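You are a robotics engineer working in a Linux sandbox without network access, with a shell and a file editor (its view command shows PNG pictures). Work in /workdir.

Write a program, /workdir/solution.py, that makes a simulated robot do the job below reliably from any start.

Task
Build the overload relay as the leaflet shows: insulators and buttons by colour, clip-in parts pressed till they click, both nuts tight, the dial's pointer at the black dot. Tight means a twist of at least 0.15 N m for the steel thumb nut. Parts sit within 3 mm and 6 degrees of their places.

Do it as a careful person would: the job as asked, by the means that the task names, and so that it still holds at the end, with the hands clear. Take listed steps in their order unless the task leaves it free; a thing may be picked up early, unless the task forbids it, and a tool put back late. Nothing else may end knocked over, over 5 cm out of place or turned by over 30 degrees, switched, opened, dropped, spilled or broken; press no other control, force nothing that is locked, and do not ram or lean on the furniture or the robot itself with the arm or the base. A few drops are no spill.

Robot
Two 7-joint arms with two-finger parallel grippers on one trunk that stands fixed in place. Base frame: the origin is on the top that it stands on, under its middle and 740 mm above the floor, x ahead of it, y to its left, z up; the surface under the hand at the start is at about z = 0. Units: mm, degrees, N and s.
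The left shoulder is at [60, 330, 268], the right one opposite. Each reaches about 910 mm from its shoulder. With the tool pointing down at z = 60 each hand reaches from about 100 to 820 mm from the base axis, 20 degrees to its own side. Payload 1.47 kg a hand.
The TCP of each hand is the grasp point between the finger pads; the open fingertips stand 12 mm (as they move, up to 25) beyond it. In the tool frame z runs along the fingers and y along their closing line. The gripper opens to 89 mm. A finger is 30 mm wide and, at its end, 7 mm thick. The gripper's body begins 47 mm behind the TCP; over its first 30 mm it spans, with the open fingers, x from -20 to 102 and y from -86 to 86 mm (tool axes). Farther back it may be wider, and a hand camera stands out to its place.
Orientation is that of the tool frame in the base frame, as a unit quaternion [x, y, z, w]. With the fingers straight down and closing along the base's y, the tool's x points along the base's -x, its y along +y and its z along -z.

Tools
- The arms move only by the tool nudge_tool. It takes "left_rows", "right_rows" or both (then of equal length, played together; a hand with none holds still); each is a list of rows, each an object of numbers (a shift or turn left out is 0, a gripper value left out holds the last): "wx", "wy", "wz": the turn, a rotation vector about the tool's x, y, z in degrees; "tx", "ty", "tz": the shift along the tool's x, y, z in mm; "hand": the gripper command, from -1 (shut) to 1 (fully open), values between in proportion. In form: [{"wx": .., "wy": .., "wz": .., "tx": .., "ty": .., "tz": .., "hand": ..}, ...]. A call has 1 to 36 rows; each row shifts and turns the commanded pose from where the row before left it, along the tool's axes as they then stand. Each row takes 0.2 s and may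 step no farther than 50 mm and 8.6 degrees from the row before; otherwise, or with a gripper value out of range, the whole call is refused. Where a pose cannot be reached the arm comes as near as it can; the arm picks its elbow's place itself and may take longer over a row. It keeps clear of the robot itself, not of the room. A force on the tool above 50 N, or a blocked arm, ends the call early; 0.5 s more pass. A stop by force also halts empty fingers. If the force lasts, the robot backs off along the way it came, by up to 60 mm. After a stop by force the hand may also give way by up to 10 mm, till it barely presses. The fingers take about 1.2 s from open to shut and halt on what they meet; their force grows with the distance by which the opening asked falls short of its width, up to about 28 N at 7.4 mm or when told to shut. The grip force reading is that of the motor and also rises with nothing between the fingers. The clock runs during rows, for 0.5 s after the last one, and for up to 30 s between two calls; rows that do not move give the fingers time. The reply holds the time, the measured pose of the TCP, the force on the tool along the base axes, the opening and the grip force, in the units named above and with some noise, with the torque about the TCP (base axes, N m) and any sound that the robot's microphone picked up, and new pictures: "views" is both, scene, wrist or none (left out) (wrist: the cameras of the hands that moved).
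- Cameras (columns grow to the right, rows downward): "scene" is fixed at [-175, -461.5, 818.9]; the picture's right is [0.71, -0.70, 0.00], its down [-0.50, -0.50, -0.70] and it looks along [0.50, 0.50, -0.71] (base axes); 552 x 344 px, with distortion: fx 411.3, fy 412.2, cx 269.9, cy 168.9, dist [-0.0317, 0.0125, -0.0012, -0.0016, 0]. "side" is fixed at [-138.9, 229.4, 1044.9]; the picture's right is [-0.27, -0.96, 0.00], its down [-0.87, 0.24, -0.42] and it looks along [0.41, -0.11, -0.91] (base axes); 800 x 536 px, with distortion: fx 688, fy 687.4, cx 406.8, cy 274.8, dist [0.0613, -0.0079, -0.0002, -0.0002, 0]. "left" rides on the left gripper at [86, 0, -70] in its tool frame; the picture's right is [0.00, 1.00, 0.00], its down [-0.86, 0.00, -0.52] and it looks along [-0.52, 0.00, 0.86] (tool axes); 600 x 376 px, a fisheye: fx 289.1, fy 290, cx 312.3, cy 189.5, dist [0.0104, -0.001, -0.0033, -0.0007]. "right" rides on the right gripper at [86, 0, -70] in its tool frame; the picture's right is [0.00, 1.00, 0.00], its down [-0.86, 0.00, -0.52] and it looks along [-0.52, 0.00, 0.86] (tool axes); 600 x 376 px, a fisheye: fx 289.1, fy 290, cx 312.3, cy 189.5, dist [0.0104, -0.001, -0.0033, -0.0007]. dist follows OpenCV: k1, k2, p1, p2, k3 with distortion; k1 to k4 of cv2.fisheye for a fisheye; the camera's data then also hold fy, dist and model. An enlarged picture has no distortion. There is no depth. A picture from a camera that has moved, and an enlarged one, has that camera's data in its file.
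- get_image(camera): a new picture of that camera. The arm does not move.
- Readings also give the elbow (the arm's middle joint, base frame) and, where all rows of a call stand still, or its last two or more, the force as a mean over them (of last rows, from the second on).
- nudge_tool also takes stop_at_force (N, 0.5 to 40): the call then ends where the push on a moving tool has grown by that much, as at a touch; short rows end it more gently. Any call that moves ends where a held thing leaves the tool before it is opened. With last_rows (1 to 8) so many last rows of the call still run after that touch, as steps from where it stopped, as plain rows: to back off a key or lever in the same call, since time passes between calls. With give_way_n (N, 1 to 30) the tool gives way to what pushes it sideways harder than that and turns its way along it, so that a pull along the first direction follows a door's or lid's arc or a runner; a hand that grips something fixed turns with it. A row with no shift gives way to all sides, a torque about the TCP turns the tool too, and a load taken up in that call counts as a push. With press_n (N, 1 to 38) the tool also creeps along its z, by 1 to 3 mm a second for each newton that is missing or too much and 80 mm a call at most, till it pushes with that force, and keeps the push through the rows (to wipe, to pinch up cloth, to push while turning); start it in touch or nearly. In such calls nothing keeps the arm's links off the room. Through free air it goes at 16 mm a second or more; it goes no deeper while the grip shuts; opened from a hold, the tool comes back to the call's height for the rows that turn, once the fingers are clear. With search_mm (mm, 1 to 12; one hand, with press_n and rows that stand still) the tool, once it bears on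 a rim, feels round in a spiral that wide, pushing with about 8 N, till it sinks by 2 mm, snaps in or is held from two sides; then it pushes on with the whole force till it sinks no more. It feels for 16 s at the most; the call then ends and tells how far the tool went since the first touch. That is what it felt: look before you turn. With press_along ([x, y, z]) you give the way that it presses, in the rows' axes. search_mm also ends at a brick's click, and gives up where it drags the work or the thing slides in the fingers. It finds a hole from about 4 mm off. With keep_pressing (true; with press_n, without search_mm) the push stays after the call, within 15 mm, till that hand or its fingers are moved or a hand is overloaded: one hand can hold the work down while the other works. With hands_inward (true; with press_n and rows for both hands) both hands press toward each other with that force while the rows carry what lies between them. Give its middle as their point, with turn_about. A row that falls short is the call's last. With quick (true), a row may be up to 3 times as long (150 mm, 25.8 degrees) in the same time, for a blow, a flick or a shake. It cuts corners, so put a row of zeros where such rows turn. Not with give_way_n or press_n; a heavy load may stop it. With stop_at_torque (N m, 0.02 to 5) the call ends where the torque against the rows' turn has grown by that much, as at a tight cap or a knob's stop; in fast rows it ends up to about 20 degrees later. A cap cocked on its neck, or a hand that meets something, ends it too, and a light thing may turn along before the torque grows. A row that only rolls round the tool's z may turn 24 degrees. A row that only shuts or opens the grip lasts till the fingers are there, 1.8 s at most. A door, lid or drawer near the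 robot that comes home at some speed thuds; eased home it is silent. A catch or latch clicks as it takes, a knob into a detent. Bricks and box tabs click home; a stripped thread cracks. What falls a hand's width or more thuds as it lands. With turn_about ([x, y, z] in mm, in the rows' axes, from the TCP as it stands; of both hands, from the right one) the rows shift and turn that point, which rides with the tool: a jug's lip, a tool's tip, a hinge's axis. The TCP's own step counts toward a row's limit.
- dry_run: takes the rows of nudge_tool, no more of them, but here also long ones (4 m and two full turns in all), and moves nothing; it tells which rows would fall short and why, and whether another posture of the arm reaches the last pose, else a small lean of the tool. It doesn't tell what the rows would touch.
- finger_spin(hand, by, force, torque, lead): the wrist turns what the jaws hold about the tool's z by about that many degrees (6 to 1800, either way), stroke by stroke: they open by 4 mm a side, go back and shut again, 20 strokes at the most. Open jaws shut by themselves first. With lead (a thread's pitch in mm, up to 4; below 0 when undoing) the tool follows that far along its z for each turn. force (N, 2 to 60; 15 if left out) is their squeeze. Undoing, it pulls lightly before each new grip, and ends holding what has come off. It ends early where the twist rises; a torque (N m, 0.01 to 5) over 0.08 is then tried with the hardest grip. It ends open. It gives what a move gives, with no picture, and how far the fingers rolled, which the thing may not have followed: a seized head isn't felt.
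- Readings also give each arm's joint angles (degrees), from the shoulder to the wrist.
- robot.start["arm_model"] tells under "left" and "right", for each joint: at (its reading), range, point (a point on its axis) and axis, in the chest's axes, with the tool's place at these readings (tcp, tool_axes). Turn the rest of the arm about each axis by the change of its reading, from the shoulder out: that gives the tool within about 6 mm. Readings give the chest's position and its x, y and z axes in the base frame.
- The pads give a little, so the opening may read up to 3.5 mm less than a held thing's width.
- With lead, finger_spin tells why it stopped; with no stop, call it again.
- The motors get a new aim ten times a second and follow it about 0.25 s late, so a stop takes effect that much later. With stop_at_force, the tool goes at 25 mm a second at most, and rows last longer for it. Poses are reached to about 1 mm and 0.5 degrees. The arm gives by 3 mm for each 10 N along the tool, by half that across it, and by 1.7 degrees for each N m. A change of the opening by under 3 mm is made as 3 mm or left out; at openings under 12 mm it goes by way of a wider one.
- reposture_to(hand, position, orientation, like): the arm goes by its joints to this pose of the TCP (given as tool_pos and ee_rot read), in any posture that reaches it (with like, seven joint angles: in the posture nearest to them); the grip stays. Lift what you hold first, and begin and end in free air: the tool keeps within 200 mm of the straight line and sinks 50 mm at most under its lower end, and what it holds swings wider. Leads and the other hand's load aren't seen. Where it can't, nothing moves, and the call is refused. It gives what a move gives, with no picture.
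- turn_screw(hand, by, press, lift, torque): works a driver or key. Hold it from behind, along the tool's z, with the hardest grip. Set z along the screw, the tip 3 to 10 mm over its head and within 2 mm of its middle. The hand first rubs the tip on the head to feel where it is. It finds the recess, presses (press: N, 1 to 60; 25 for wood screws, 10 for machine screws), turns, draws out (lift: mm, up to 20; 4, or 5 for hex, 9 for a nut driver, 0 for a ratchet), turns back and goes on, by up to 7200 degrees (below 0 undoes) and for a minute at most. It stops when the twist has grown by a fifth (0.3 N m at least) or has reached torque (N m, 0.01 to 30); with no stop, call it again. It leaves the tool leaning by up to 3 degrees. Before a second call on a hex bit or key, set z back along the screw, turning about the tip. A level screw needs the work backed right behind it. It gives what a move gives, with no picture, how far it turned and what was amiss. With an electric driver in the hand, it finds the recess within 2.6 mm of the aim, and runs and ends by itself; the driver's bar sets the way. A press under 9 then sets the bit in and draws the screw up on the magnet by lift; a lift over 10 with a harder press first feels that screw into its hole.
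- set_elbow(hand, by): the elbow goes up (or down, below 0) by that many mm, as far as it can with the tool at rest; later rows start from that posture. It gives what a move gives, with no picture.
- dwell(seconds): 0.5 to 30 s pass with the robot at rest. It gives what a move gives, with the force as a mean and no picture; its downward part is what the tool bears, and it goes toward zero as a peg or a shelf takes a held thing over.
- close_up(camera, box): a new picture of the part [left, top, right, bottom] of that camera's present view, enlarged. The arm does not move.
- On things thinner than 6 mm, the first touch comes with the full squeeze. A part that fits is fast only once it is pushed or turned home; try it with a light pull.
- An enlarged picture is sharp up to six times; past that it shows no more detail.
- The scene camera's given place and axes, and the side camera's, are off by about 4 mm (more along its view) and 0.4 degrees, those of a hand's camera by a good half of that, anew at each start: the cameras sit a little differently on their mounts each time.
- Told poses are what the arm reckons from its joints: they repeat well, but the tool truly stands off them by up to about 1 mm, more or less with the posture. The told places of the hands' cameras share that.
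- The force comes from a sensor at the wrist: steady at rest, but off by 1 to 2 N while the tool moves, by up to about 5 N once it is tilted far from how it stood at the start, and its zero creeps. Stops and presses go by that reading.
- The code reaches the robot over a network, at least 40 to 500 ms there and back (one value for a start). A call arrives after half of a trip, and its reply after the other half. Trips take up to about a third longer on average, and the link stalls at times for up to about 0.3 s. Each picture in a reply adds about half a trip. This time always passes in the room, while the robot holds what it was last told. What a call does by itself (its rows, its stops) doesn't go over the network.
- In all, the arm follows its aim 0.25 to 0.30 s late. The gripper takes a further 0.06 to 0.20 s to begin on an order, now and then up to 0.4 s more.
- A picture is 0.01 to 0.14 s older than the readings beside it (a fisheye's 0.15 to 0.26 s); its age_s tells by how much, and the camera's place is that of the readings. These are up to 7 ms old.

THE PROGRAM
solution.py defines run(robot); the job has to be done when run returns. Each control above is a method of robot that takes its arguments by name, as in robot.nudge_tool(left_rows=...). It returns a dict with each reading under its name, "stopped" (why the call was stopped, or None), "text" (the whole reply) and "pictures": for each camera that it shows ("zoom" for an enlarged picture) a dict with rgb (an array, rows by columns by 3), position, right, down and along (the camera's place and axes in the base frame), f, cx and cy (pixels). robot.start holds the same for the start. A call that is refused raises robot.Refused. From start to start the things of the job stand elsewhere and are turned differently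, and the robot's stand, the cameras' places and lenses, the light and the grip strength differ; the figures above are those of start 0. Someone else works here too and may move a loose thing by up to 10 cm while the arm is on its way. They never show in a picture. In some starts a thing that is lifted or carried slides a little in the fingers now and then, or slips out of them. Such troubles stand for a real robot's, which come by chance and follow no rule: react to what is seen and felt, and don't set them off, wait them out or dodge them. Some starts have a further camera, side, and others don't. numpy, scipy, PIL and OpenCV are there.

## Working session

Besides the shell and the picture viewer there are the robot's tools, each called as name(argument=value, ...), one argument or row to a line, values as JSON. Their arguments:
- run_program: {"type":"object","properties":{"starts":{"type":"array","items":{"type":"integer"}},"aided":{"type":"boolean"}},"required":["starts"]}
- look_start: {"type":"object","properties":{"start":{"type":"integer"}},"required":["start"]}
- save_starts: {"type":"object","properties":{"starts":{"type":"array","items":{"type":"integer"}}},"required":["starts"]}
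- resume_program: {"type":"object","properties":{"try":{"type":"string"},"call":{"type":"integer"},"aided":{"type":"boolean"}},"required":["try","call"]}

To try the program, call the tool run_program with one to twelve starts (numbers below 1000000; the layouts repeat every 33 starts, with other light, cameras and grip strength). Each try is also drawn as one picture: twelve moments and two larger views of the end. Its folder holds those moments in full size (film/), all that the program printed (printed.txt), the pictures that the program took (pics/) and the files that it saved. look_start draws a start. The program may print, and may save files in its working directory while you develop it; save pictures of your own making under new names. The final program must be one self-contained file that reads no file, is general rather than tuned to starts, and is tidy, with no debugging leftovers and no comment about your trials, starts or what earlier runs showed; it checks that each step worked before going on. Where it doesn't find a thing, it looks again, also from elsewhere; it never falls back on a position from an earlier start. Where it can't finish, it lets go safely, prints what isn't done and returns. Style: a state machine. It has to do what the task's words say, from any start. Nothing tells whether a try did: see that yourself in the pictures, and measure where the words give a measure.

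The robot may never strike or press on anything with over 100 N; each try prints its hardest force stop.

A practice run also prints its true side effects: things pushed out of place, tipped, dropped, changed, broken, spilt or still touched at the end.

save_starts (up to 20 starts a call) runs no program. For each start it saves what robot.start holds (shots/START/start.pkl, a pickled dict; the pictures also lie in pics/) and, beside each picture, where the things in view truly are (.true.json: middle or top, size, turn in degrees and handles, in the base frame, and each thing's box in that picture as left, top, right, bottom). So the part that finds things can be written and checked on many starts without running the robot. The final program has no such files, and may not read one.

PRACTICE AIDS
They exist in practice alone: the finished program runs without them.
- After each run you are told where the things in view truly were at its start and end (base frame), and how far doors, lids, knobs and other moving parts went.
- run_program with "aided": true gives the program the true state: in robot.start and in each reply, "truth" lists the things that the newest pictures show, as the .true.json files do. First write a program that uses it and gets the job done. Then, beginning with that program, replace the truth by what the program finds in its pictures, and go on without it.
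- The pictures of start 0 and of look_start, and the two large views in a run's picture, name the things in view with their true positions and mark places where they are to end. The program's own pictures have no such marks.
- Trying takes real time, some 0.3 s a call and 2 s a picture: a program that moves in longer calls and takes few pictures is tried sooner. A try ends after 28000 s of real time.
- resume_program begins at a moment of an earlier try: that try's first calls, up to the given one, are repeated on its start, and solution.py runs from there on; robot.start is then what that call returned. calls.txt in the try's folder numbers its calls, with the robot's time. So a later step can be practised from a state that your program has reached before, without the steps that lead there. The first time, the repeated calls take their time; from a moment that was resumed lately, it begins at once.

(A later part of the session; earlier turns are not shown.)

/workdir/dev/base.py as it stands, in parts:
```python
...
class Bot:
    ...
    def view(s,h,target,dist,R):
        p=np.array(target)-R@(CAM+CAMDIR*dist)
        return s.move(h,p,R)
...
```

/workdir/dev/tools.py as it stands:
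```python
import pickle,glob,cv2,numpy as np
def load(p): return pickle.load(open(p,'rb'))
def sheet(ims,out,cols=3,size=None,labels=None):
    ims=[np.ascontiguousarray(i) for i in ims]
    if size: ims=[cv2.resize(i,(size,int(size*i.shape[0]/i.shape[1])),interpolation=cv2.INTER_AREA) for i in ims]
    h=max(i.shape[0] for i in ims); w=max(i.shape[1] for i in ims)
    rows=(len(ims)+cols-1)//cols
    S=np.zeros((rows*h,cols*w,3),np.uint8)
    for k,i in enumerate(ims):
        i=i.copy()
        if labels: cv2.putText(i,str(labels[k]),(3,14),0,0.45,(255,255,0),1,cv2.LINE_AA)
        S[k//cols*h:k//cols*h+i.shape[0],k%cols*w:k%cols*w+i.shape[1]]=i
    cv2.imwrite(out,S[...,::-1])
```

View /tmp/a.png

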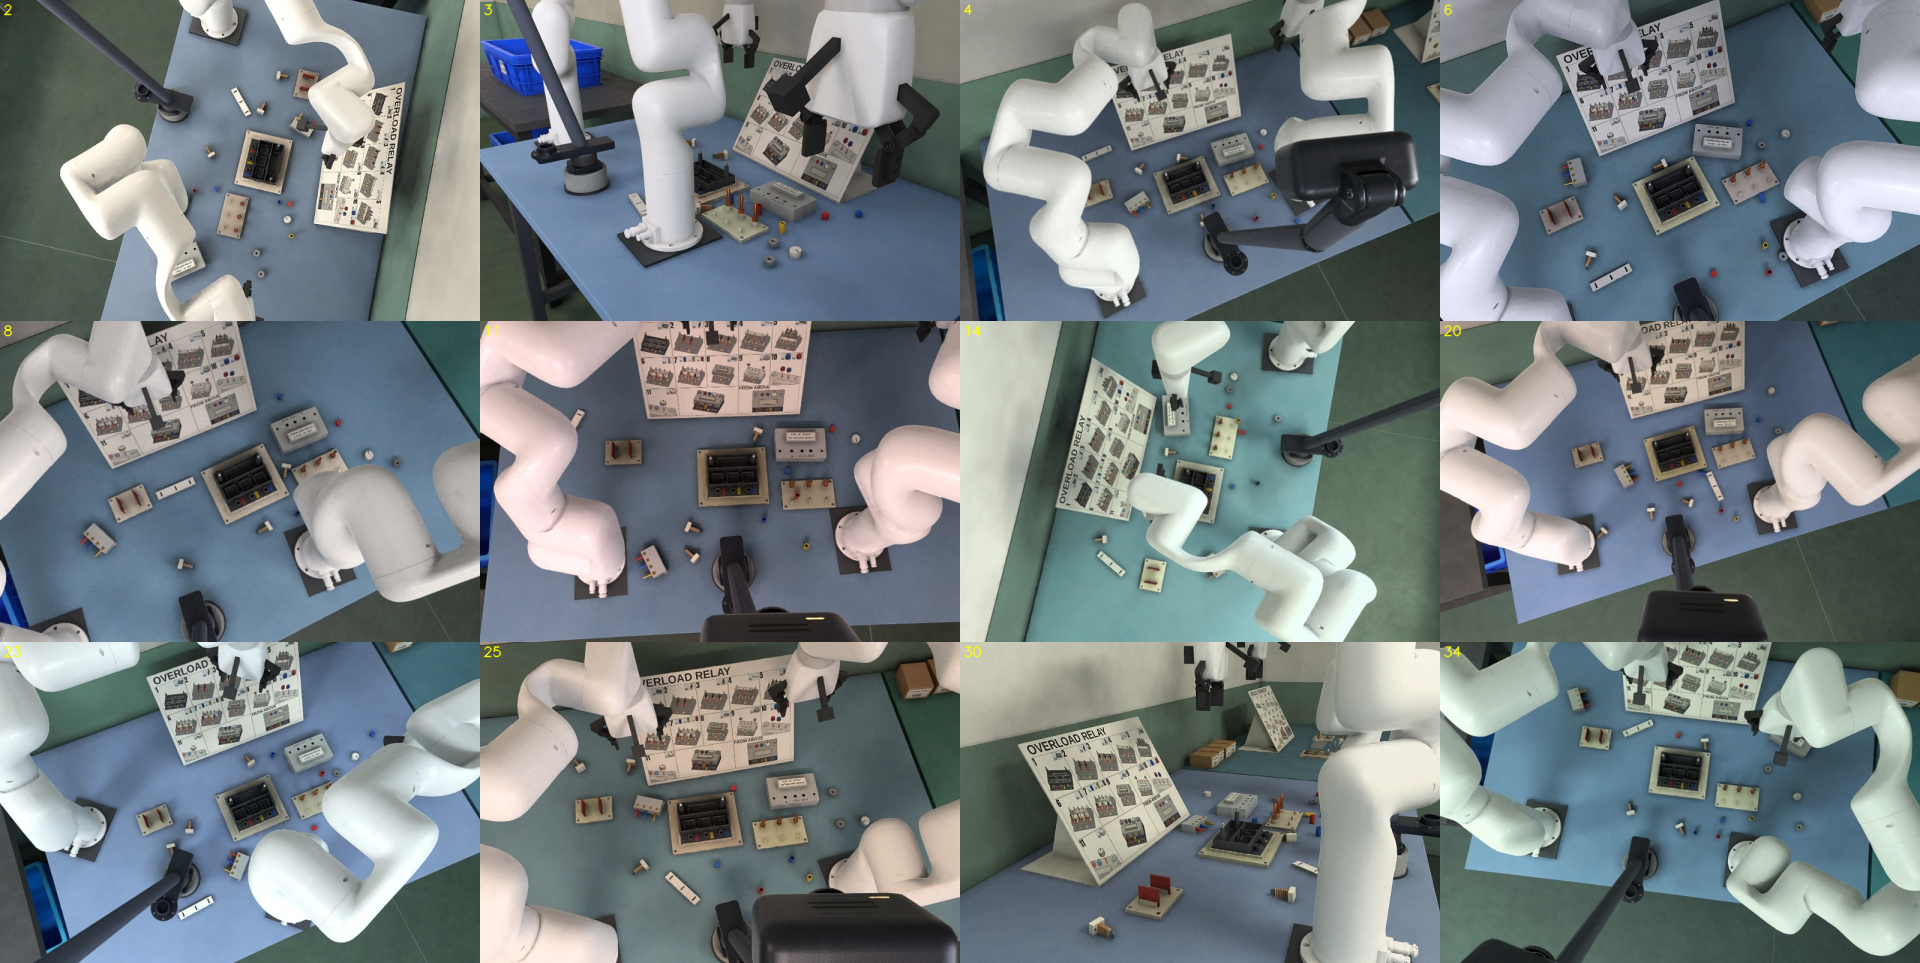

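View /tmp/b.png

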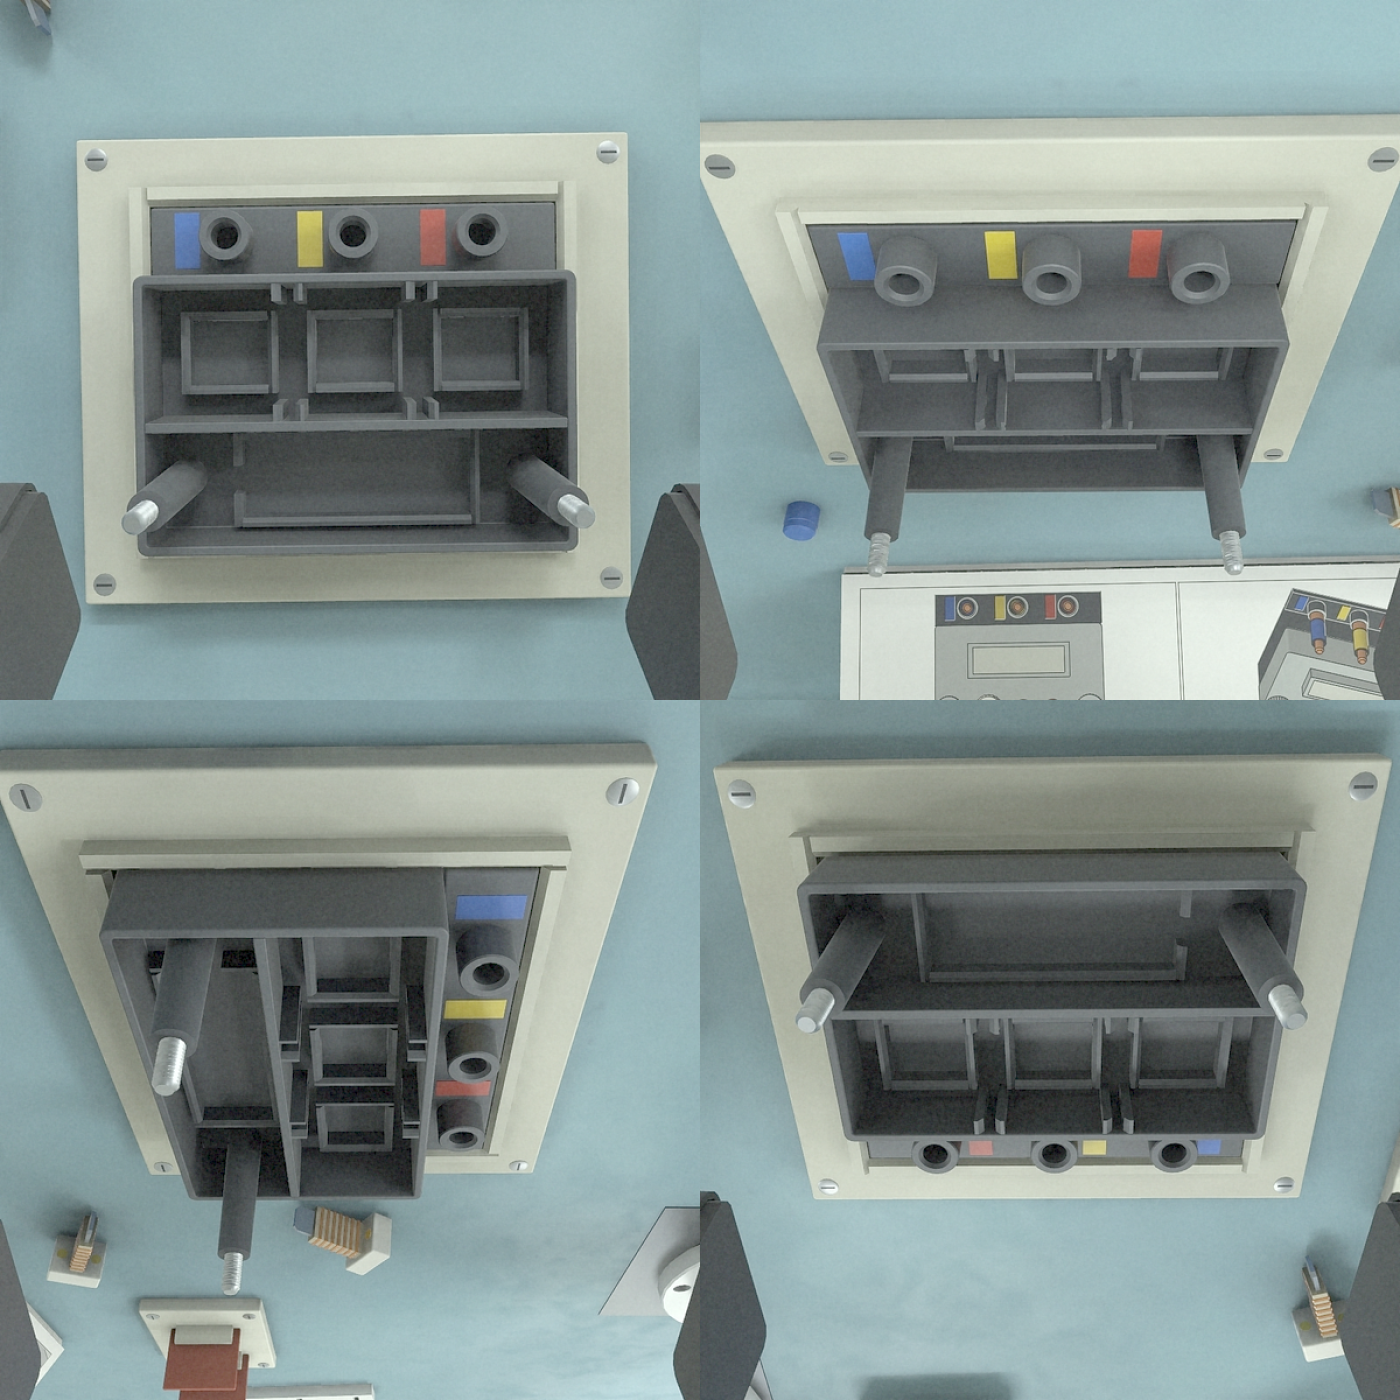

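```bash
cd /workdir/dev; cat > tri.py <<'E'
from tools import *
from scipy.optimize import least_squares
from scipy.spatial.transform import Rotation as Rot
R='../runs/005_start0/'
def cam(p,h,e):
    Rt=Rot.from_quat(p['state'][h+'_ee_rot']).as_matrix()
    C=np.array([p['right'],p['down'],p['along']]).T
    return p['position']+Rt@e[:3],Rt@Rot.from_rotvec(np.radians(e[3:6])).as_matrix()@Rt.T@C
def proj(p,h,e,X):
    c,C=cam(p,h,e); v=(X-c)@C
    return v[...,:2]/v[...,2:]*p['f']+[p['cx'],p['cy']]
if __name__=='__main__':
  V=[load(R+f'fix_left{i}.pkl') for i in [0,2,6,9]]
  obs={'scrFR':[(96,160),(720,167),(622,792),(1283,1185)],'scrFL':[(608,152),(1384,161),(518,1166),(828,1187)],
  'scrBR':[(104,585),(838,458),(25,797),(1363,786)],'scrBL':[(611,578),(1273,455),(163,1168),(741,794)],
  'sockR':[(225,235),(905,283),(489,972),(1174,1154)],'sockM':[(353,233),(1052,282),(472,1066),(1054,1154)],'sockL':[(482,231),(1200,281),(461,1136),(935,1155)],
  'studR':[(133,522),(877,572),(165,1088),(1296,1021)],'studL':[(583,516),(1233,570),(231,1291),(807,1025)],
  'wallFR':[(134,277),(817,343),(449,927),(1268,1140)],'wallFL':[(577,270),(1290,338),(423,1198),(842,1140)],'wallBR':[(138,557),(862,491),(99,928),(1308,880)],'wallBL':[(580,551),(1249,489),(187,1199),(796,884)],
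  'plateFR':[(77,141),None,(658,759),(1301,1198)],'plateFL':[(627,133),None,(534,1174),(812,1198)],'plateBR':[(85,604),(826,465),None,(1393,760)],'plateBL':[(630,596),(1284,461),(150,1175),(713,769)],
  'yelFR':[(297,212),(984,232),(506,1000),None],'yelBL':[(323,266),(1017,279),(446,1018),None],'blueFR':[(175,213),(836,233),(528,896),None],'redBL':[(445,265),(1157,278),(436,1095),None],
  'pockM_FR':[(307,310),None,(402,1025),(1104,1090)],'pockM_BL':[(403,393),(1101,380),(313,1086),None],'pockR_BL':[(278,394),(975,381),(305,1003),None],
  'div_R':[(145,432),(858,436),(252,938),(1272,1008)],'div_L':[(568,427),(1252,433),(292,1195),(835,1010)],
  'blk_BL':[(481,524),(1163,449),(190,1124),None],'blk_BR':[(236,527),(945,451),None,None],'blk_FL':[None,None,(275,1124),(920,981)],
  'rimFR':[(128,187),(776,208),(571,850),None],'rimFL':[(576,181),(1328,204),None,(851,1175)],'rimBR':[None,None,(79,853),(1315,831)],
  'floorFR':[(150,208),(806,225),(536,868),None],'postR':[None,(880,541),(172,1045),(1284,1001)]}
  def res(x,names):
    out=[]
    for k,n in enumerate(names):
        for i,o in enumerate(obs[n]):
            if o: out+=list(proj(V[i],'left',x[:6],x[6+3*k:9+3*k])-(np.array(o)%700*6/7))
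    return np.r_[out,x[:3]/5,x[3:6]]
  names=[n for n in obs]
  s=least_squares(res,np.r_[np.zeros(6),np.tile([283,128,20],len(names))],args=(names,),loss='soft_l1')
  print(s.x[:6].round(2),np.abs(s.fun).mean())
  X=dict(zip(names,s.x[6:].reshape(-1,3)))
  c=np.mean([X[n] for n in names[:4]],0); u=X['scrFR']+X['scrBR']-X['scrFL']-X['scrBL']; yaw=np.arctan2(u[1],u[0]); print(c,np.degrees(yaw)); c[2]=0
  for n in names: print(n,((X[n]-c)@Rot.from_euler('z',yaw).as_matrix()).round(1))
E
python3 tri.py
```

```text
[-1.6  -1.14  4.59  0.08 -0.06 -0.25] 0.7299556695952548
[289.41401391 128.31754309   9.83242674] -88.80280081669098
scrFR [ 85.1 -71.2   9.7]
scrFL [-85.4 -71.2   9.9]
scrBR [85.5 71.2  9.8]
scrBL [-85.2  71.2   9.9]
sockR [ 40.  -43.4  25. ]
sockM [ -0.2 -43.4  25.2]
sockL [-40.3 -43.4  25.1]
studR [55.2 33.8 74.1]
studL [-55.1  33.7  74. ]
wallFR [ 65.7 -29.9  34.9]
wallFL [-66.6 -30.1  34.4]
wallBR [66.4 53.4 34.9]
wallBL [-66.6  54.1  34.5]
plateFR [ 92.7 -78.1   8.1]
plateFL [-92.4 -77.9   8.9]
plateBR [92.2 77.7  9.3]
plateBL [-91.6  77.7   9.1]
yelFR [ 18.  -52.1  14.5]
yelBL [  9.9 -34.4  14.9]
blueFR [ 58.  -52.4  14.8]
redBL [-30.2 -34.1  14.7]
pockM_FR [ 15.5 -20.2  21.9]
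pockM_BL [-15.5   7.   21. ]
pockR_BL [24.7  6.9 21.2]
div_R [62.9 16.7 35.2]
div_L [-63.3  16.8  34.8]
blk_BL [-39.7  50.7  19.5]
blk_BR [39.2 49.2 20.9]
blk_FL [-39.1  20.1  20.6]
rimFR [ 72.4 -61.   14.5]
rimFL [-73.1 -61.   14.8]
rimBR [72.9 60.6 14.8]
floorFR [ 66.2 -54.   13.5]
postR [55.7 33.7 63.4]
```

```bash
mkdir -p /workdir/src; cd /workdir/src; cat > s1_geom.py <<'E'
"""Builds the overload relay of the leaflet with two arms.

The hand cameras are calibrated on the fixture, the parts are found by fitting their
shapes to the pictures, and a state machine takes each part from the table to its seat.
"""
import itertools

import cv2
import numpy as np
from scipy.spatial.transform import Rotation

HANDS = ("left", "right")
X, Y, Z = np.eye(3)


# ---------------------------------------------------------------------------------------
# Geometry. A pose is a 4 x 4 matrix; lengths are in mm and angles in degrees.
# ---------------------------------------------------------------------------------------

def unit(v):
    v = np.asarray(v, float)
    return v / np.maximum(np.linalg.norm(v, axis=-1, keepdims=True), 1e-12)


def dots(a, b):
    return np.einsum("...i,...i->...", a, b)


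def wrap(angle):
    return (angle + 180.0) % 360.0 - 180.0


def shift(x=0.0, y=0.0, z=0.0):
    pose = np.eye(4)
    pose[:3, 3] = x, y, z
    return pose


def turn(x=0.0, y=0.0, z=0.0):
    """The pose that turns by a rotation vector."""
    pose = np.eye(4)
    pose[:3, :3] = cv2.Rodrigues(np.radians([x, y, z]))[0]
    return pose


def step(six):
    return shift(*six[:3]) @ turn(*six[3:])


def inverse(pose):
    out = np.eye(4)
    out[:3, :3] = pose[:3, :3].T
    out[:3, 3] = -pose[:3, :3].T @ pose[:3, 3]
    return out


def apply(pose, points):
    return np.asarray(points, float) @ pose[:3, :3].T + pose[:3, 3]


def turn_of(pose):
    return Rotation.from_matrix(pose[:3, :3]).as_rotvec(degrees=True)


def apart(a, b):
    """The distance and the angle between two poses."""
    cosine = (np.sum(a[:3, :3] * b[:3, :3]) - 1) / 2
    return np.linalg.norm(a[:3, 3] - b[:3, 3]), np.degrees(np.arccos(np.clip(cosine, -1, 1)))


def between(a, b, share):
    pose = a @ turn(*(share * turn_of(inverse(a) @ b)))
    pose[:3, 3] = a[:3, 3] + share * (b[:3, 3] - a[:3, 3])
    return pose


def heading(v):
    return np.degrees(np.arctan2(v[1], v[0]))


def angle_between(a, b):
    return np.degrees(np.arccos(np.clip(unit(a) @ unit(b), -1, 1)))


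E
cat > s2_shape.py <<'E'
# ---------------------------------------------------------------------------------------
# Shapes: boxes and cylinders, with the edges that a camera sees of them
# ---------------------------------------------------------------------------------------

class Solid:
    """A box or an upright cylinder with rounded edges. Of no height, it is a mark on a face."""

    def __init__(self, is_round, size, heights, at, colour, rounding, edges):
        self.is_round, self.colour, self.rounding, self.edges = is_round, colour, rounding, edges
        self.centre = np.array([*at, np.mean(heights)], float)
        self.half = np.array([*size, heights[1] - heights[0]], float) / 2
        self.is_mark = self.half[2] == 0

    def edge_samples(self, spacing):
        """Rows of point, tangent and the two normals that meet there, on the unrounded core."""
        half = np.maximum(self.half - self.rounding, 0)
        ends = (1,) if self.is_mark else (1, -1)
        rows = []

        def along(length):
            count = max(2, int(round(2 * length / spacing)))
            return (np.arange(count) + 0.5) / count * 2 * length - length

        if self.is_round:
            count = max(10, int(2 * np.pi * half[0] / spacing))
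            for end, angle in itertools.product(ends, (np.arange(count) + 0.5) * 2 * np.pi / count):
                out = np.array([np.cos(angle), np.sin(angle), 0])
                if ("t" if end > 0 else "b") in self.edges:
                    rows.append((out * half[0] + end * half[2] * Z, np.cross(Z, out), end * Z, out))
            if "s" in self.edges and not self.is_mark:
                rows += [(z * Z, side * Z, 0 * Z, 0 * Z) for z in along(half[2]) for side in (1, -1)]
        else:
            for end, side, (a, b) in itertools.product(ends, (1, -1), ((X, Y), (Y, X))):
                if ("t" if end > 0 else "b") in self.edges:
                    rows += [(s * a + half * (side * b + end * Z), a, end * Z, side * b) for s in along(half @ a)]
            if "s" in self.edges and not self.is_mark:
                for i, j in itertools.product((1, -1), (1, -1)):
                    rows += [(half * (i, j, 0) + z * Z, Z, i * X, j * Y) for z in along(half[2])]
        rows = np.array(rows, float).reshape(-1, 4, 3)
        rows[:, 0] += self.centre
        return rows

    def entry(self, eye, rays, shrink=0.0):
        """Where each ray from the eye enters the solid, in lengths of the ray; inf if it misses."""
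        start, half = eye - self.centre, np.maximum(self.half - shrink, 0.01)
        rays = np.where(np.abs(rays) < 1e-9, 1e-9, rays)
        low, high = (-half - start) / rays, (half - start) / rays
        near, far = np.minimum(low, high), np.maximum(low, high)
        if self.is_round:
            a = rays[:, 0] ** 2 + rays[:, 1] ** 2
            b = rays[:, :2] @ start[:2]
            square = b * b - a * (start[:2] @ start[:2] - half[0] ** 2)
            root = np.sqrt(np.maximum(square, 0))
            near, far = np.maximum((-b - root) / a, near[:, 2]), np.minimum((-b + root) / a, far[:, 2])
        else:
            near, far = near.max(1), far.min(1)
        return np.where((near < far) & (far > 0), near, np.inf)

    def distance(self, points):
        """How far points lie outside the solid (below 0: inside)."""
        q = np.abs(points - self.centre)
        if self.is_round:
            q = np.stack([np.hypot(q[..., 0], q[..., 1]), q[..., 2]], -1) - self.half[1:]
        else:
            q = q - self.half
        return np.linalg.norm(np.maximum(q, 0), axis=-1) + np.minimum(q.max(-1), 0)


def box(width, depth, z0, z1, colour=None, at=(0, 0), rounding=0.0, edges="tbs"):
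    """edges tells which are looked for in pictures: those of the top, the bottom, the sides."""
    return Solid(False, (width, depth), (z0, z1), at, colour, rounding, edges)


def cylinder(diameter, z0, z1, colour=None, at=(0, 0), rounding=0.0, edges="tbs"):
    return Solid(True, (diameter, diameter), (z0, z1), at, colour, rounding, edges)


class Shape:
    def __init__(self, solids, spacing=2.0):
        self.solids = solids
        self.bodies = [s for s in solids if not s.is_mark]
        samples = [s.edge_samples(spacing) for s in solids]
        self.owner = np.concatenate([np.full(len(rows), k) for k, rows in enumerate(samples)]).astype(int)
        self.point, self.tangent, self.first, self.second = np.concatenate(samples).transpose(1, 0, 2)
        self.is_flank = ~self.first.any(1)
        self.is_mark = np.array([s.is_mark for s in solids])[self.owner]
        self.radius = np.where(self.is_flank, np.array([s.half[0] for s in solids])[self.owner],
                               np.array([s.rounding for s in solids])[self.owner])
        self.low = np.min([s.centre - s.half for s in solids], 0)
        self.high = np.max([s.centre + s.half for s in solids], 0)
        self.centre = (self.low + self.high) / 2
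        self.reach = np.linalg.norm(self.high - self.low) / 2

    def outline(self, eye):
        """The edge points that face an eye, and their numbers."""
        sight = unit(self.point - eye)
        facing = -np.stack([dots(self.first, sight), dots(self.second, sight)])
        across = unit(np.cross(self.tangent, sight))
        middle = unit(self.first + self.second)
        across[dots(across, middle) < 0] *= -1
        rim = (facing.max(0) > 0) & (facing.min(0) < 0.02)
        crease = (facing.min(0) > 0.15) & (self.radius < 0.45)
        keep = np.where(self.is_mark, facing[0] > 0.2, rim | crease | self.is_flank)
        keep &= np.abs(dots(self.tangent, sight)) < 0.95
        points = self.point + self.radius[:, None] * np.where(crease[:, None], middle, across)
        return points[keep], np.flatnonzero(keep)

    def hides(self, eye, points, grow=0.0):
        rays = points - eye
        hidden = np.zeros(len(points), bool)
        for solid in self.bodies:
            hidden |= solid.entry(eye, rays, 0.1 + 0.45 * solid.rounding - grow) < 1
        return hidden

    def distance(self, points):
        return np.min([s.distance(points) for s in self.bodies], 0)


E
cat > s4_vision.py <<'E'
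# ---------------------------------------------------------------------------------------
# Pictures, and fitting shapes to their edges
# ---------------------------------------------------------------------------------------

class View:
    """A picture with its camera. A hand camera's place is corrected by its mount's error."""

    def __init__(self, picture, tool=None, gap=None, mount=None):
        self.rgb = picture["rgb"]
        self.size = np.array(self.rgb.shape[1::-1])
        self.focal = np.array([picture["f"], picture.get("fy", picture["f"])])
        self.middle = np.array([picture["cx"], picture["cy"]])
        self.model, self.dist = picture.get("model"), picture.get("dist")
        self.tool, self.gap = tool, gap
        self.told = shift(*picture["position"])
        axes = np.array([picture["right"], picture["down"], picture["along"]]).T
        self.told[:3, :3] = Rotation.from_matrix(axes).as_matrix()
        self.camera = self.told if mount is None else self.corrected(mount)
        self.tone = cv2.GaussianBlur(np.sqrt(self.rgb.astype(np.float32) + 12), (0, 0), 0.8)

    def corrected(self, mount):
        axes = self.tool[:3, :3]
        camera = turn(*(axes @ mount[3:])) @ self.told
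        camera[:3, 3] = self.told[:3, 3] + axes @ mount[:3]
        return camera

    @property
    def eye(self):
        return self.camera[:3, 3]

    def project(self, points, camera=None):
        v = apply(inverse(self.camera if camera is None else camera), points)
        if self.model == "fisheye":
            theta = np.arctan2(np.hypot(v[..., 0], v[..., 1]), v[..., 2])[..., None]
            square = np.minimum(theta, 1.4) ** 2
            flat = unit(v[..., :2]) * theta * np.polyval([*self.dist[::-1], 1], square)
        else:
            flat = v[..., :2] / np.maximum(v[..., 2:], 1.0)
        return flat * self.focal + self.middle

    def rays(self, pixels):
        flat = (np.asarray(pixels, float) - self.middle) / self.focal
        return np.concatenate([flat, np.ones_like(flat[..., :1])], -1) @ self.camera[:3, :3].T

    def on_level(self, pixels, height):
        rays = self.rays(pixels)
        return self.eye + rays * ((height - self.eye[2]) / np.minimum(rays[..., 2:], -1e-3))

    def inside(self, pixels, border=2):
        return np.all((pixels >= border) & (pixels <= self.size - 1 - border), -1)

    def visible_edges(self, shape, pose, blockers=()):
        """A shape's visible edge points (its own frame), their numbers, pixels and normals."""
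        eye = apply(inverse(pose), self.eye)
        points, numbers = shape.outline(eye)
        world = apply(pose, points)
        pixels = self.project(world)
        keep = self.inside(pixels, 4)
        keep[keep] = ~shape.hides(eye, points[keep])
        for other, other_pose in blockers:
            back = inverse(other_pose)
            keep[keep] = ~other.hides(apply(back, self.eye), apply(back, world[keep]), 0.7)
        ahead = self.project(apply(pose, points[keep] + 0.2 * shape.tangent[numbers[keep]]))
        normals = unit(ahead - pixels[keep])[:, ::-1] * (1, -1)
        return points[keep], numbers[keep], pixels[keep], normals

    def slopes(self, pixels, normals, span):
        """The contrast across edges, at whole pixels from -span to span along their normals."""
        offsets = np.arange(-span - 1, span + 2)
        grid = (pixels[:, None] + offsets[:, None] * normals[:, None]).astype(np.float32)
        sideways = (normals[:, None, ::-1] * (1, -1)).astype(np.float32)
        tone = sum(cv2.remap(self.tone, grid + k * sideways, None, cv2.INTER_LINEAR,
                             borderMode=cv2.BORDER_REPLICATE) for k in (-1.5, 0, 1.5)) / 3
        return np.linalg.norm(tone[:, 2:] - tone[:, :-2], axis=2) / 2

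    def nearest_edges(self, pixels, normals, span):
        """For each point: how far along its normal the picture has an edge, and how surely."""
        slope = self.slopes(pixels, normals, span + 1)
        before, here, after = slope[:, :-2], slope[:, 1:-1], slope[:, 2:]
        offsets = np.arange(-span, span + 1)
        merit = np.where((here >= before) & (here > after), here / (here + 0.35), 0)
        best = np.argmax(merit * np.exp(-0.6 * (offsets / span) ** 2), 1)
        rows = np.arange(len(best))
        a, b, c = before[rows, best], here[rows, best], after[rows, best]
        fine = np.clip(0.5 * (c - a) / np.maximum(2 * b - a - c, 1e-6), -0.5, 0.5)
        return offsets[best] + fine, np.clip((b - 0.08) / 0.2, 0, 1) * (merit[rows, best] > 0)


class Match:
    """Edge points of a shape, paired with the nearest edges of one picture."""

    def __init__(self, view, shape, pose, blockers, reach):
        self.view = view
        self.points, self.numbers, pixels, self.normals = view.visible_edges(shape, pose, blockers)
        self.scale = view.focal[0] / np.linalg.norm(apply(pose, shape.centre) - view.eye)
        self.span = int(np.clip(np.ceil(reach * self.scale), 2, 50))
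        self.offsets = self.trust = np.zeros(0)
        if len(pixels):
            self.offsets, self.trust = view.nearest_edges(pixels, self.normals, self.span)
        self.found = pixels + self.offsets[:, None] * self.normals

    def misfit(self, pose, camera=None):
        return dots(self.view.project(apply(pose, self.points), camera) - self.found, self.normals)


def robust_solve(misfit, start, spread, matches):
    """Gauss-Newton with Tukey weights; spread is how far each unknown is expected from zero."""
    trust = np.concatenate([m.trust for m in matches])
    limit = np.concatenate([np.full(len(m.trust), float(m.span)) for m in matches])
    base = misfit(start)
    slope = np.stack([(misfit(start + 0.01 * e) - base) / 0.01 for e in np.eye(len(start))], 1)
    change = np.zeros(len(start))
    for tighten in (2.0, 1.2, 0.8, 0.6, 0.6):
        ratio = (base + slope @ change) / (limit * tighten)
        weight = trust * np.maximum(1 - ratio ** 2, 0) ** 2 / (0.5 * limit) ** 2
        normal = (slope.T * weight) @ slope + np.diag(spread ** -2.0)
        change = -np.linalg.solve(normal, (slope.T * weight) @ base + start / spread ** 2)
    return start + change


E
cat > s3_models.py <<'E'
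SIDES = (-1, 1)
POLES = (-40.0, 0.0, 40.0)


def plate(width, depth):
    screws = [cylinder(7.0, 8.3, 8.3, "grey", (i * (width / 2 - 7), j * (depth / 2 - 7))) for i in SIDES for j in SIDES]
    return [box(width, depth, 0, 8, "cream", rounding=1.0, edges="ts")] + screws


FIXTURE = Shape(
    plate(184, 156)
    + [box(145, 121, 8, 13, "cream", edges="")]
    + [box(132, 108, 8, 13.5, "black", edges=""), box(132, 84, 8, 33.5, "black", (0, 12), 0.5, "t")]
    + [cylinder(15, 13, 24, "black", (u, -43.5), 0.5, "ts") for u in POLES]
    + [cylinder(10, 24, 24, "black", (u, -43.5)) for u in POLES]
    + [box(8, 18, 13.6, 13.6, c, (u + 14, -43.2)) for u, c in zip(POLES, ("red", "yellow", "blue"))]
    + [cylinder(11, 33, 62, "black", (55 * i, 34), 0.5, "s") for i in SIDES]
    + [cylinder(6, 62, 73, "grey", (55 * i, 34), 1.0, "ts") for i in SIDES], 3.0)
E
cd ../dev; cat > vt.py <<'E'
from tools import *
import glob
for f in sorted(glob.glob('/workdir/src/s*.py')): exec(compile(open(f).read(),f,'exec'))
def toolpose(st,h):
    T=shift(*st[h+'_tool_pos']); T[:3,:3]=Rotation.from_quat(st[h+'_ee_rot']).as_matrix(); return T
def lview(path,h,mount=None):
    p=load(path); return View(p,toolpose(p['state'],h),p['state'][h+'_finger_gap'],mount)
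def draw(v,items,gamma=0.7,k=1,blockers=()):
    im=(255*(v.rgb/255.)**gamma).astype(np.uint8)
    im=cv2.resize(im,None,fx=k,fy=k,interpolation=cv2.INTER_CUBIC)
    for sh,pose in items:
        _,_,px,n=v.visible_edges(sh,pose,blockers)
        for p in (px+0.5)*k-0.5: cv2.circle(im,(int(p[0]*16),int(p[1]*16)),14,(0,255,0),-1,cv2.LINE_AA,4)
    return im
def dims(shape,ms,poses):
    """per-solid corrections from matches"""
    for k,s in enumerate(shape.solids):
        A=[];B=[];W=[]
        for m,pose in zip(ms,poses):
            sel=shape.owner[m.numbers]==k
            if not sel.any(): continue
            P=m.points[sel]; r=m.misfit(pose)[sel]
            g=np.stack([(dots(m.view.project(apply(pose,P+0.01*e))-m.found[sel],m.normals[sel])-r)/0.01 for e in np.eye(3)],1)
            u=(P-s.centre)/np.maximum(s.half,1e-9)
            if s.is_mark: u[:,2]=1
            sx,sy=g[:,0]*u[:,0]/2,g[:,1]*u[:,1]/2
            if s.is_round: sx,sy=sx+sy,0*sy
            A.append(np.stack([g[:,0],g[:,1],sx,sy,g[:,2]*(1-u[:,2])/2,g[:,2]*(1+u[:,2])/2],1));B.append(r);W.append(m.trust[sel])
        if not A: continue
        A=np.concatenate(A);B=np.concatenate(B);W=np.concatenate(W); x=np.zeros(6)
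        for c in [4,3,2,1.5,1,1,.7,.7,.7]:
            w=W/(1+((B+A@x)/c)**2)**2
            x=-np.linalg.solve((A.T*w)@A+np.eye(6)*0.3,(A.T*w)@B)
        sz=2*s.half[:2]+x[2:4]
        print(k,'cyl' if s.is_round else 'box',s.colour,'size',sz[:1 if s.is_round else 2].round(2),'z',(s.centre[2]+np.array([-1,1])*s.half[2]+x[4:]).round(2),'at',(s.centre[:2]+x[:2]).round(2),'n',len(B),'good %.2f'%np.mean((np.abs(B+A@x)<0.8)*W))
def calib(views,shape,pose,mount,reaches=(6,4,3,2,1.5,1,1),extra=False):
    x=np.r_[mount,np.zeros(6),np.zeros(3 if extra else 0)]
    mids=[v.middle.copy() for v in views]; fs=[v.focal.copy() for v in views]
    def setx(x):
        if extra:
            for v,m,f in zip(views,mids,fs): v.middle=m+x[12:14]; v.focal=f*(1+x[14]/100)
    for reach in reaches:
        setx(x)
        for v in views: v.camera=v.corrected(x[:6])
        ms=[Match(v,shape,pose@step(x[6:12]),(),reach) for v in views]
        def f(x):
            setx(x); return np.concatenate([m.misfit(pose@step(x[6:12]),m.view.corrected(x[:6])) for m in ms])
        x=robust_solve(f,x,np.array([4,4,4,.5,.5,.5,10,10,10,.5,.5,5,1,1,1.])[:len(x)],ms)
    r=f(x); print('calib',x.round(2),'med',np.median(np.abs(r)).round(2))
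    for v in views: v.camera=v.corrected(x[:6])
    return x[:6],pose@step(x[6:12])
def fit6(vs,shape,pose,spread=(5,5,5,2,2,2),reaches=(2,1.2,0.8),blockers=()):
    x=np.zeros(6)
    for reach in reaches:
        ms=[Match(v,shape,pose@step(x),blockers,reach) for v in vs]
        x=robust_solve(lambda x:np.concatenate([m.misfit(pose@step(x)) for m in ms]),x,np.array(spread,float),ms)
    return pose@step(x),x
np.set_printoptions(suppress=True,linewidth=160)
E
cat > t1.py <<'E'
from vt import *
R='../runs/005_start0/'
P=shift(289.4,128.3,0)@turn(z=-88.8)
allm=[];allp=[]
for h,n in (('left',12),('right',10)):
    V=[lview(R+f'fix_{h}{i}.pkl',h) for i in range(n)]
    m,pose=calib(V,FIXTURE,P,np.zeros(6))
    print(pose[:3,3])
    for v in V:
        p,x=fit6([v],FIXTURE,pose); print(x.round(2))
        allm.append(Match(v,FIXTURE,p,(),1.3)); allp.append(p)
dims(FIXTURE,allm,allp)
sheet([draw(allm[i].view,[(FIXTURE,allp[i])],k=1.5) for i in (2,6)],'/tmp/a.png',2)
E
time python3 t1.py
```

```text
calib [-2.09 -0.45  4.88  0.09 -0.06  0.04 -0.01  0.06  1.54 -0.   -0.01 -0.31] med 0.4
[289.46386748 128.31243083   1.54069205]
[ 0.08 -0.12 -0.02 -0.01 -0.02  0.02]
[ 0.06  0.19 -0.09  0.14 -0.01 -0.01]
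[-0.08 -0.12 -0.01  0.23 -0.01 -0.03]
[ 0.01  0.14 -0.02 -0.07 -0.06  0.01]
[-0.05  0.07 -0.03  0.04  0.03  0.02]
[ 0.12 -0.05  0.07  0.03  0.18 -0.02]
[ 0.14  0.12 -0.18  0.    0.02 -0.07]
[-0.1   0.03  0.19  0.04 -0.07 -0.01]
[ 0.09 -0.04 -0.09 -0.03  0.05  0.01]
[ 0.09 -0.4   0.19 -0.02  0.02 -0.  ]
[ 0.25 -0.03  0.23  0.01 -0.03 -0.  ]
[-0.23  0.03  0.12 -0.16  0.    0.01]
calib [-1.85 -1.18 -0.15 -0.03  0.21  0.06 -0.34 -0.22  1.54  0.01  0.01 -0.23] med 0.52
[289.17528344 128.63152659   1.53535322]
[ 0.11 -0.24 -0.06 -0.03  0.01  0.03]
[-0.12  0.26  0.02  0.12  0.02  0.02]
[-0.12 -0.26  0.11 -0.12 -0.07  0.04]
[-0.12  0.07 -0.06 -0.02  0.01 -0.01]
[ 0.38 -0.1   0.05  0.02  0.08 -0.02]
[ 0.15  0.07  0.    0.04  0.02 -0.04]
[ 0.23 -0.03  0.11  0.01  0.06 -0.06]
[ 0.32  0.28  0.16  0.02  0.03 -0.06]
[ 0.13 -0.08  0.34  0.01 -0.04 -0.03]
[ 0.18  0.26  0.15 -0.1   0.02 -0.03]
0 box cream size [183.96 156.02] z [-0.67  7.93] at [-0.01 -0.02] n 3864 good 0.99
1 cyl grey size [7.6] z [8.3  7.85] at [-85.1  -71.02] n 215 good 0.72
2 cyl grey size [7.63] z [8.3  7.83] at [-85.1   71.13] n 211 good 0.89
3 cyl grey size [7.53] z [8.3 8.3] at [ 85.   -70.95] n 203 good 0.81
4 cyl grey size [7.56] z [8.3  8.33] at [84.99 71.04] n 179 good 0.87
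7 box black size [132.03  84.16] z [ 8.21 33.72] at [ 0.01 12.01] n 2445 good 0.93
8 cyl black size [15.89] z [12.98 24.58] at [-40.11 -43.25] n 253 good 0.56
9 cyl black size [15.74] z [12.98 24.92] at [ -0.06 -43.23] n 242 good 0.60
10 cyl black size [15.77] z [13.04 24.91] at [ 40.05 -43.27] n 250 good 0.58
11 cyl black size [9.51] z [24.   24.23] at [-40.23 -43.75] n 220 good 0.53
12 cyl black size [9.52] z [24.   24.25] at [ -0.15 -43.79] n 220 good 0.57
13 cyl black size [9.5] z [24.   24.27] at [ 39.84 -43.8 ] n 220 good 0.54
14 box red size [ 8.15 18.08] z [13.6  13.39] at [-26.01 -43.07] n 374 good 0.97
15 box yellow size [ 8.1  18.06] z [13.6  13.44] at [ 13.99 -43.03] n 374 good 0.99
16 box blue size [ 8.07 18.01] z [13.6  13.59] at [ 53.99 -43.07] n 370 good 0.96
17 cyl black size [11.16] z [33. 62.] at [-55.01  34.04] n 390 good 0.73
18 cyl black size [11.43] z [33. 62.] at [55.   34.05] n 322 good 0.73
19 cyl grey size [5.94] z [61.26 72.49] at [-55.04  34.06] n 249 good 0.79
20 cyl grey size [6.] z [61.44 72.6 ] at [54.97 34.02] n 236 good 0.83
real	0m1.249s
user	0m1.264s
sys	0m0.143s
```

View /tmp/a.png

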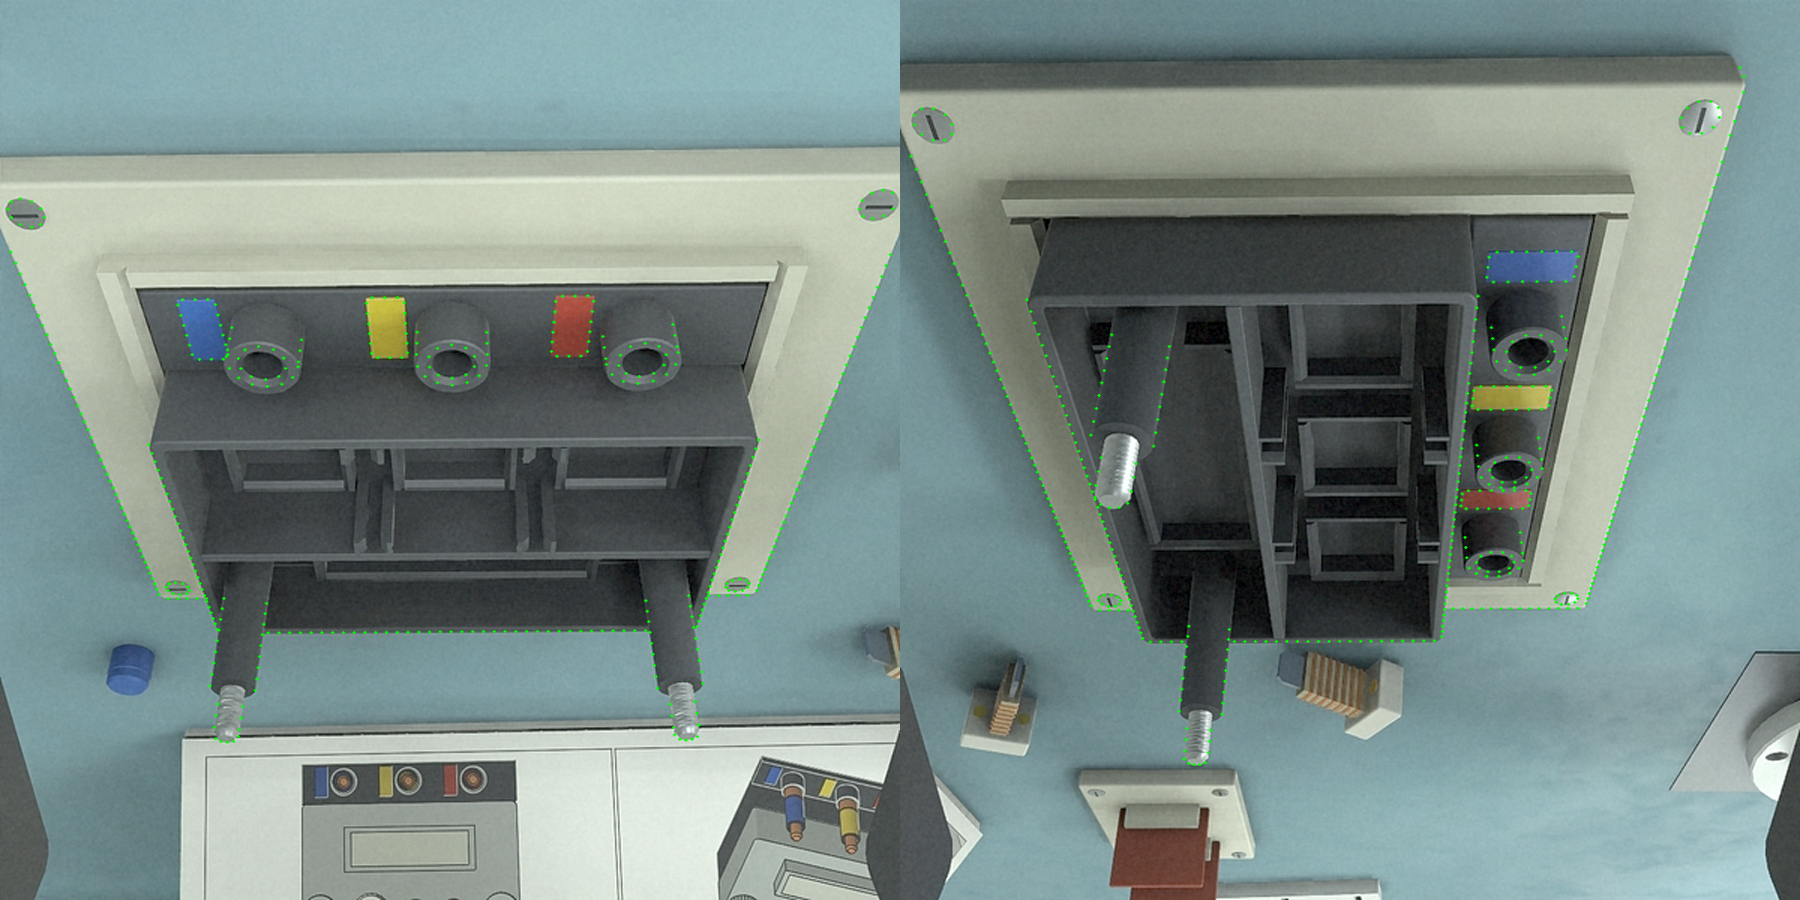

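```bash
cd /workdir/dev; cat > ../src/s3_models.py <<'E'
SIDES = (-1, 1)
POLES = (-40.0, 0.0, 40.0)


def plate(width, depth):
    screws = [cylinder(7.5, 8.2, 8.2, "grey", (i * (width / 2 - 7), j * (depth / 2 - 7))) for i in SIDES for j in SIDES]
    return [box(width, depth, 0, 8, "cream", rounding=1.0)] + screws


FIXTURE = Shape(
    plate(184, 156)
    + [box(145, 121, 8, 13, "cream", edges="")]
    + [box(132, 108, 8, 13.2, "black", edges=""), box(132, 84, 8, 34, "black", (0, 12), 0.8, "t")]
    + [cylinder(16, 13, 25, "black", (u, -43), 0.8, "ts") for u in POLES]
    + [cylinder(11, 25, 25, "black", (u, -43)) for u in POLES]
    + [box(8, 18, 13.4, 13.4, c, (u + 14, -43)) for u, c in zip(POLES, ("red", "yellow", "blue"))]
    + [cylinder(11, 33, 62, "black", (55 * i, 34), 0.5, "ts") for i in SIDES]
    + [cylinder(6, 62, 72.5, "grey", (55 * i, 34), 1.0, "ts") for i in SIDES], 3.0)
E
cat > t2.py <<'E'
from vt import *
R='../runs/005_start0/'
P=shift(289.4,128.3,1.5)@turn(z=-89.1)
allm=[];allp=[];M={};PP={}
for h,n in (('left',12),('right',10)):
    V=[lview(R+f'fix_{h}{i}.pkl',h) for i in range(n)]
    calib(V,FIXTURE,P,np.zeros(6),extra=True)
    V=[lview(R+f'fix_{h}{i}.pkl',h) for i in range(n)]
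    m,pose=calib(V,FIXTURE,P,np.zeros(6)); M[h]=m; PP[h]=pose
    for v in V:
        p,x=fit6([v],FIXTURE,pose)
        allm.append(Match(v,FIXTURE,p,(),1.0)); allp.append(p)
pickle.dump((M,PP),open('cal0.pkl','wb'))
dims(FIXTURE,allm,allp)
def ortho(z,k=10):
    u,v=np.meshgrid(np.arange(-10,70,1/k),np.arange(58,-58,-1/k))
    G=np.stack([u,v,0*u+z],-1)
    ims=[cv2.remap(m.view.rgb.astype(np.float32),m.view.project(apply(p,G)).astype(np.float32),None,cv2.INTER_CUBIC) for m,p in zip(allm,allp)]
    im=np.median([i/np.median(i[500:800,100:700]) for i in ims],0)
    im=np.clip(im*100,0,255).astype(np.uint8)
    for a in range(-10,70,10): cv2.line(im,((a+10)*k,0),((a+10)*k,2000),(255,0,0),1); cv2.putText(im,str(a),((a+10)*k,12),0,.5,(255,0,0))
    for a in range(-50,58,10): cv2.line(im,(0,(58-a)*k),(2000,(58-a)*k),(255,0,0),1); cv2.putText(im,str(a),(0,(58-a)*k),0,.5,(255,255,0))
    return im
sheet([ortho(20),ortho(33)],'/tmp/a.png',2)
E
python3 t2.py
```

```text
calib [-2.69 -0.63  5.48  0.11 -0.05  0.02 -0.02  0.05 -0.02 -0.02 -0.04  0.02 -0.6   0.41 -0.34] med 0.27
calib [-2.17 -0.46  4.94  0.08 -0.05  0.04 -0.01  0.05 -0.06 -0.03 -0.04 -0.01] med 0.28
calib [-2.63 -1.4   0.62 -0.02  0.3   0.02 -0.29 -0.18 -0.1  -0.02 -0.04  0.1  -0.39 -0.29 -0.38] med 0.44
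calib [-2.08 -1.24 -0.1  -0.02  0.25  0.03 -0.29 -0.19 -0.09 -0.01 -0.05  0.09] med 0.43
0 box cream size [183.91 156.  ] z [-0.7   7.99] at [-0.02 -0.01] n 4496 good 0.97
1 cyl grey size [7.65] z [8.2  7.96] at [-85.09 -71.01] n 213 good 0.78
2 cyl grey size [7.59] z [8.2  8.16] at [-84.96  71.05] n 211 good 0.88
3 cyl grey size [7.5] z [8.2  8.42] at [ 84.96 -70.87] n 202 good 0.79
4 cyl grey size [7.56] z [8.2  8.33] at [85.03 71.04] n 178 good 0.89
7 box black size [131.94  84.14] z [ 8.07 34.1 ] at [ 0.02 12.  ] n 2379 good 0.94
8 cyl black size [15.88] z [12.91 25.31] at [-40.02 -43.11] n 268 good 0.61
9 cyl black size [15.83] z [12.77 25.37] at [ -0.04 -43.14] n 261 good 0.73
10 cyl black size [15.7] z [12.87 25.56] at [ 40.02 -43.2 ] n 260 good 0.64
11 cyl black size [10.51] z [25.   25.34] at [-40.12 -43.  ] n 242 good 0.60
12 cyl black size [10.67] z [25.  25.6] at [  0.01 -42.94] n 242 good 0.64
13 cyl black size [10.59] z [25.   25.75] at [ 40.01 -42.94] n 242 good 0.63
14 box red size [ 8.15 18.06] z [13.4  13.49] at [-25.98 -43.01] n 370 good 0.97
15 box yellow size [ 8.1  18.06] z [13.4  13.47] at [ 14.01 -43.  ] n 372 good 0.95
16 box blue size [ 8.06 18.03] z [13.4  13.57] at [ 54.   -43.02] n 367 good 0.93
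17 cyl black size [11.06] z [32.96 60.41] at [-54.89  33.95] n 470 good 0.66
18 cyl black size [11.4] z [32.95 60.16] at [54.95 34.02] n 414 good 0.63
19 cyl grey size [5.96] z [61.5 72.7] at [-54.92  33.99] n 249 good 0.83
20 cyl grey size [6.02] z [61.49 72.66] at [54.96 33.98] n 236 good 0.85
```

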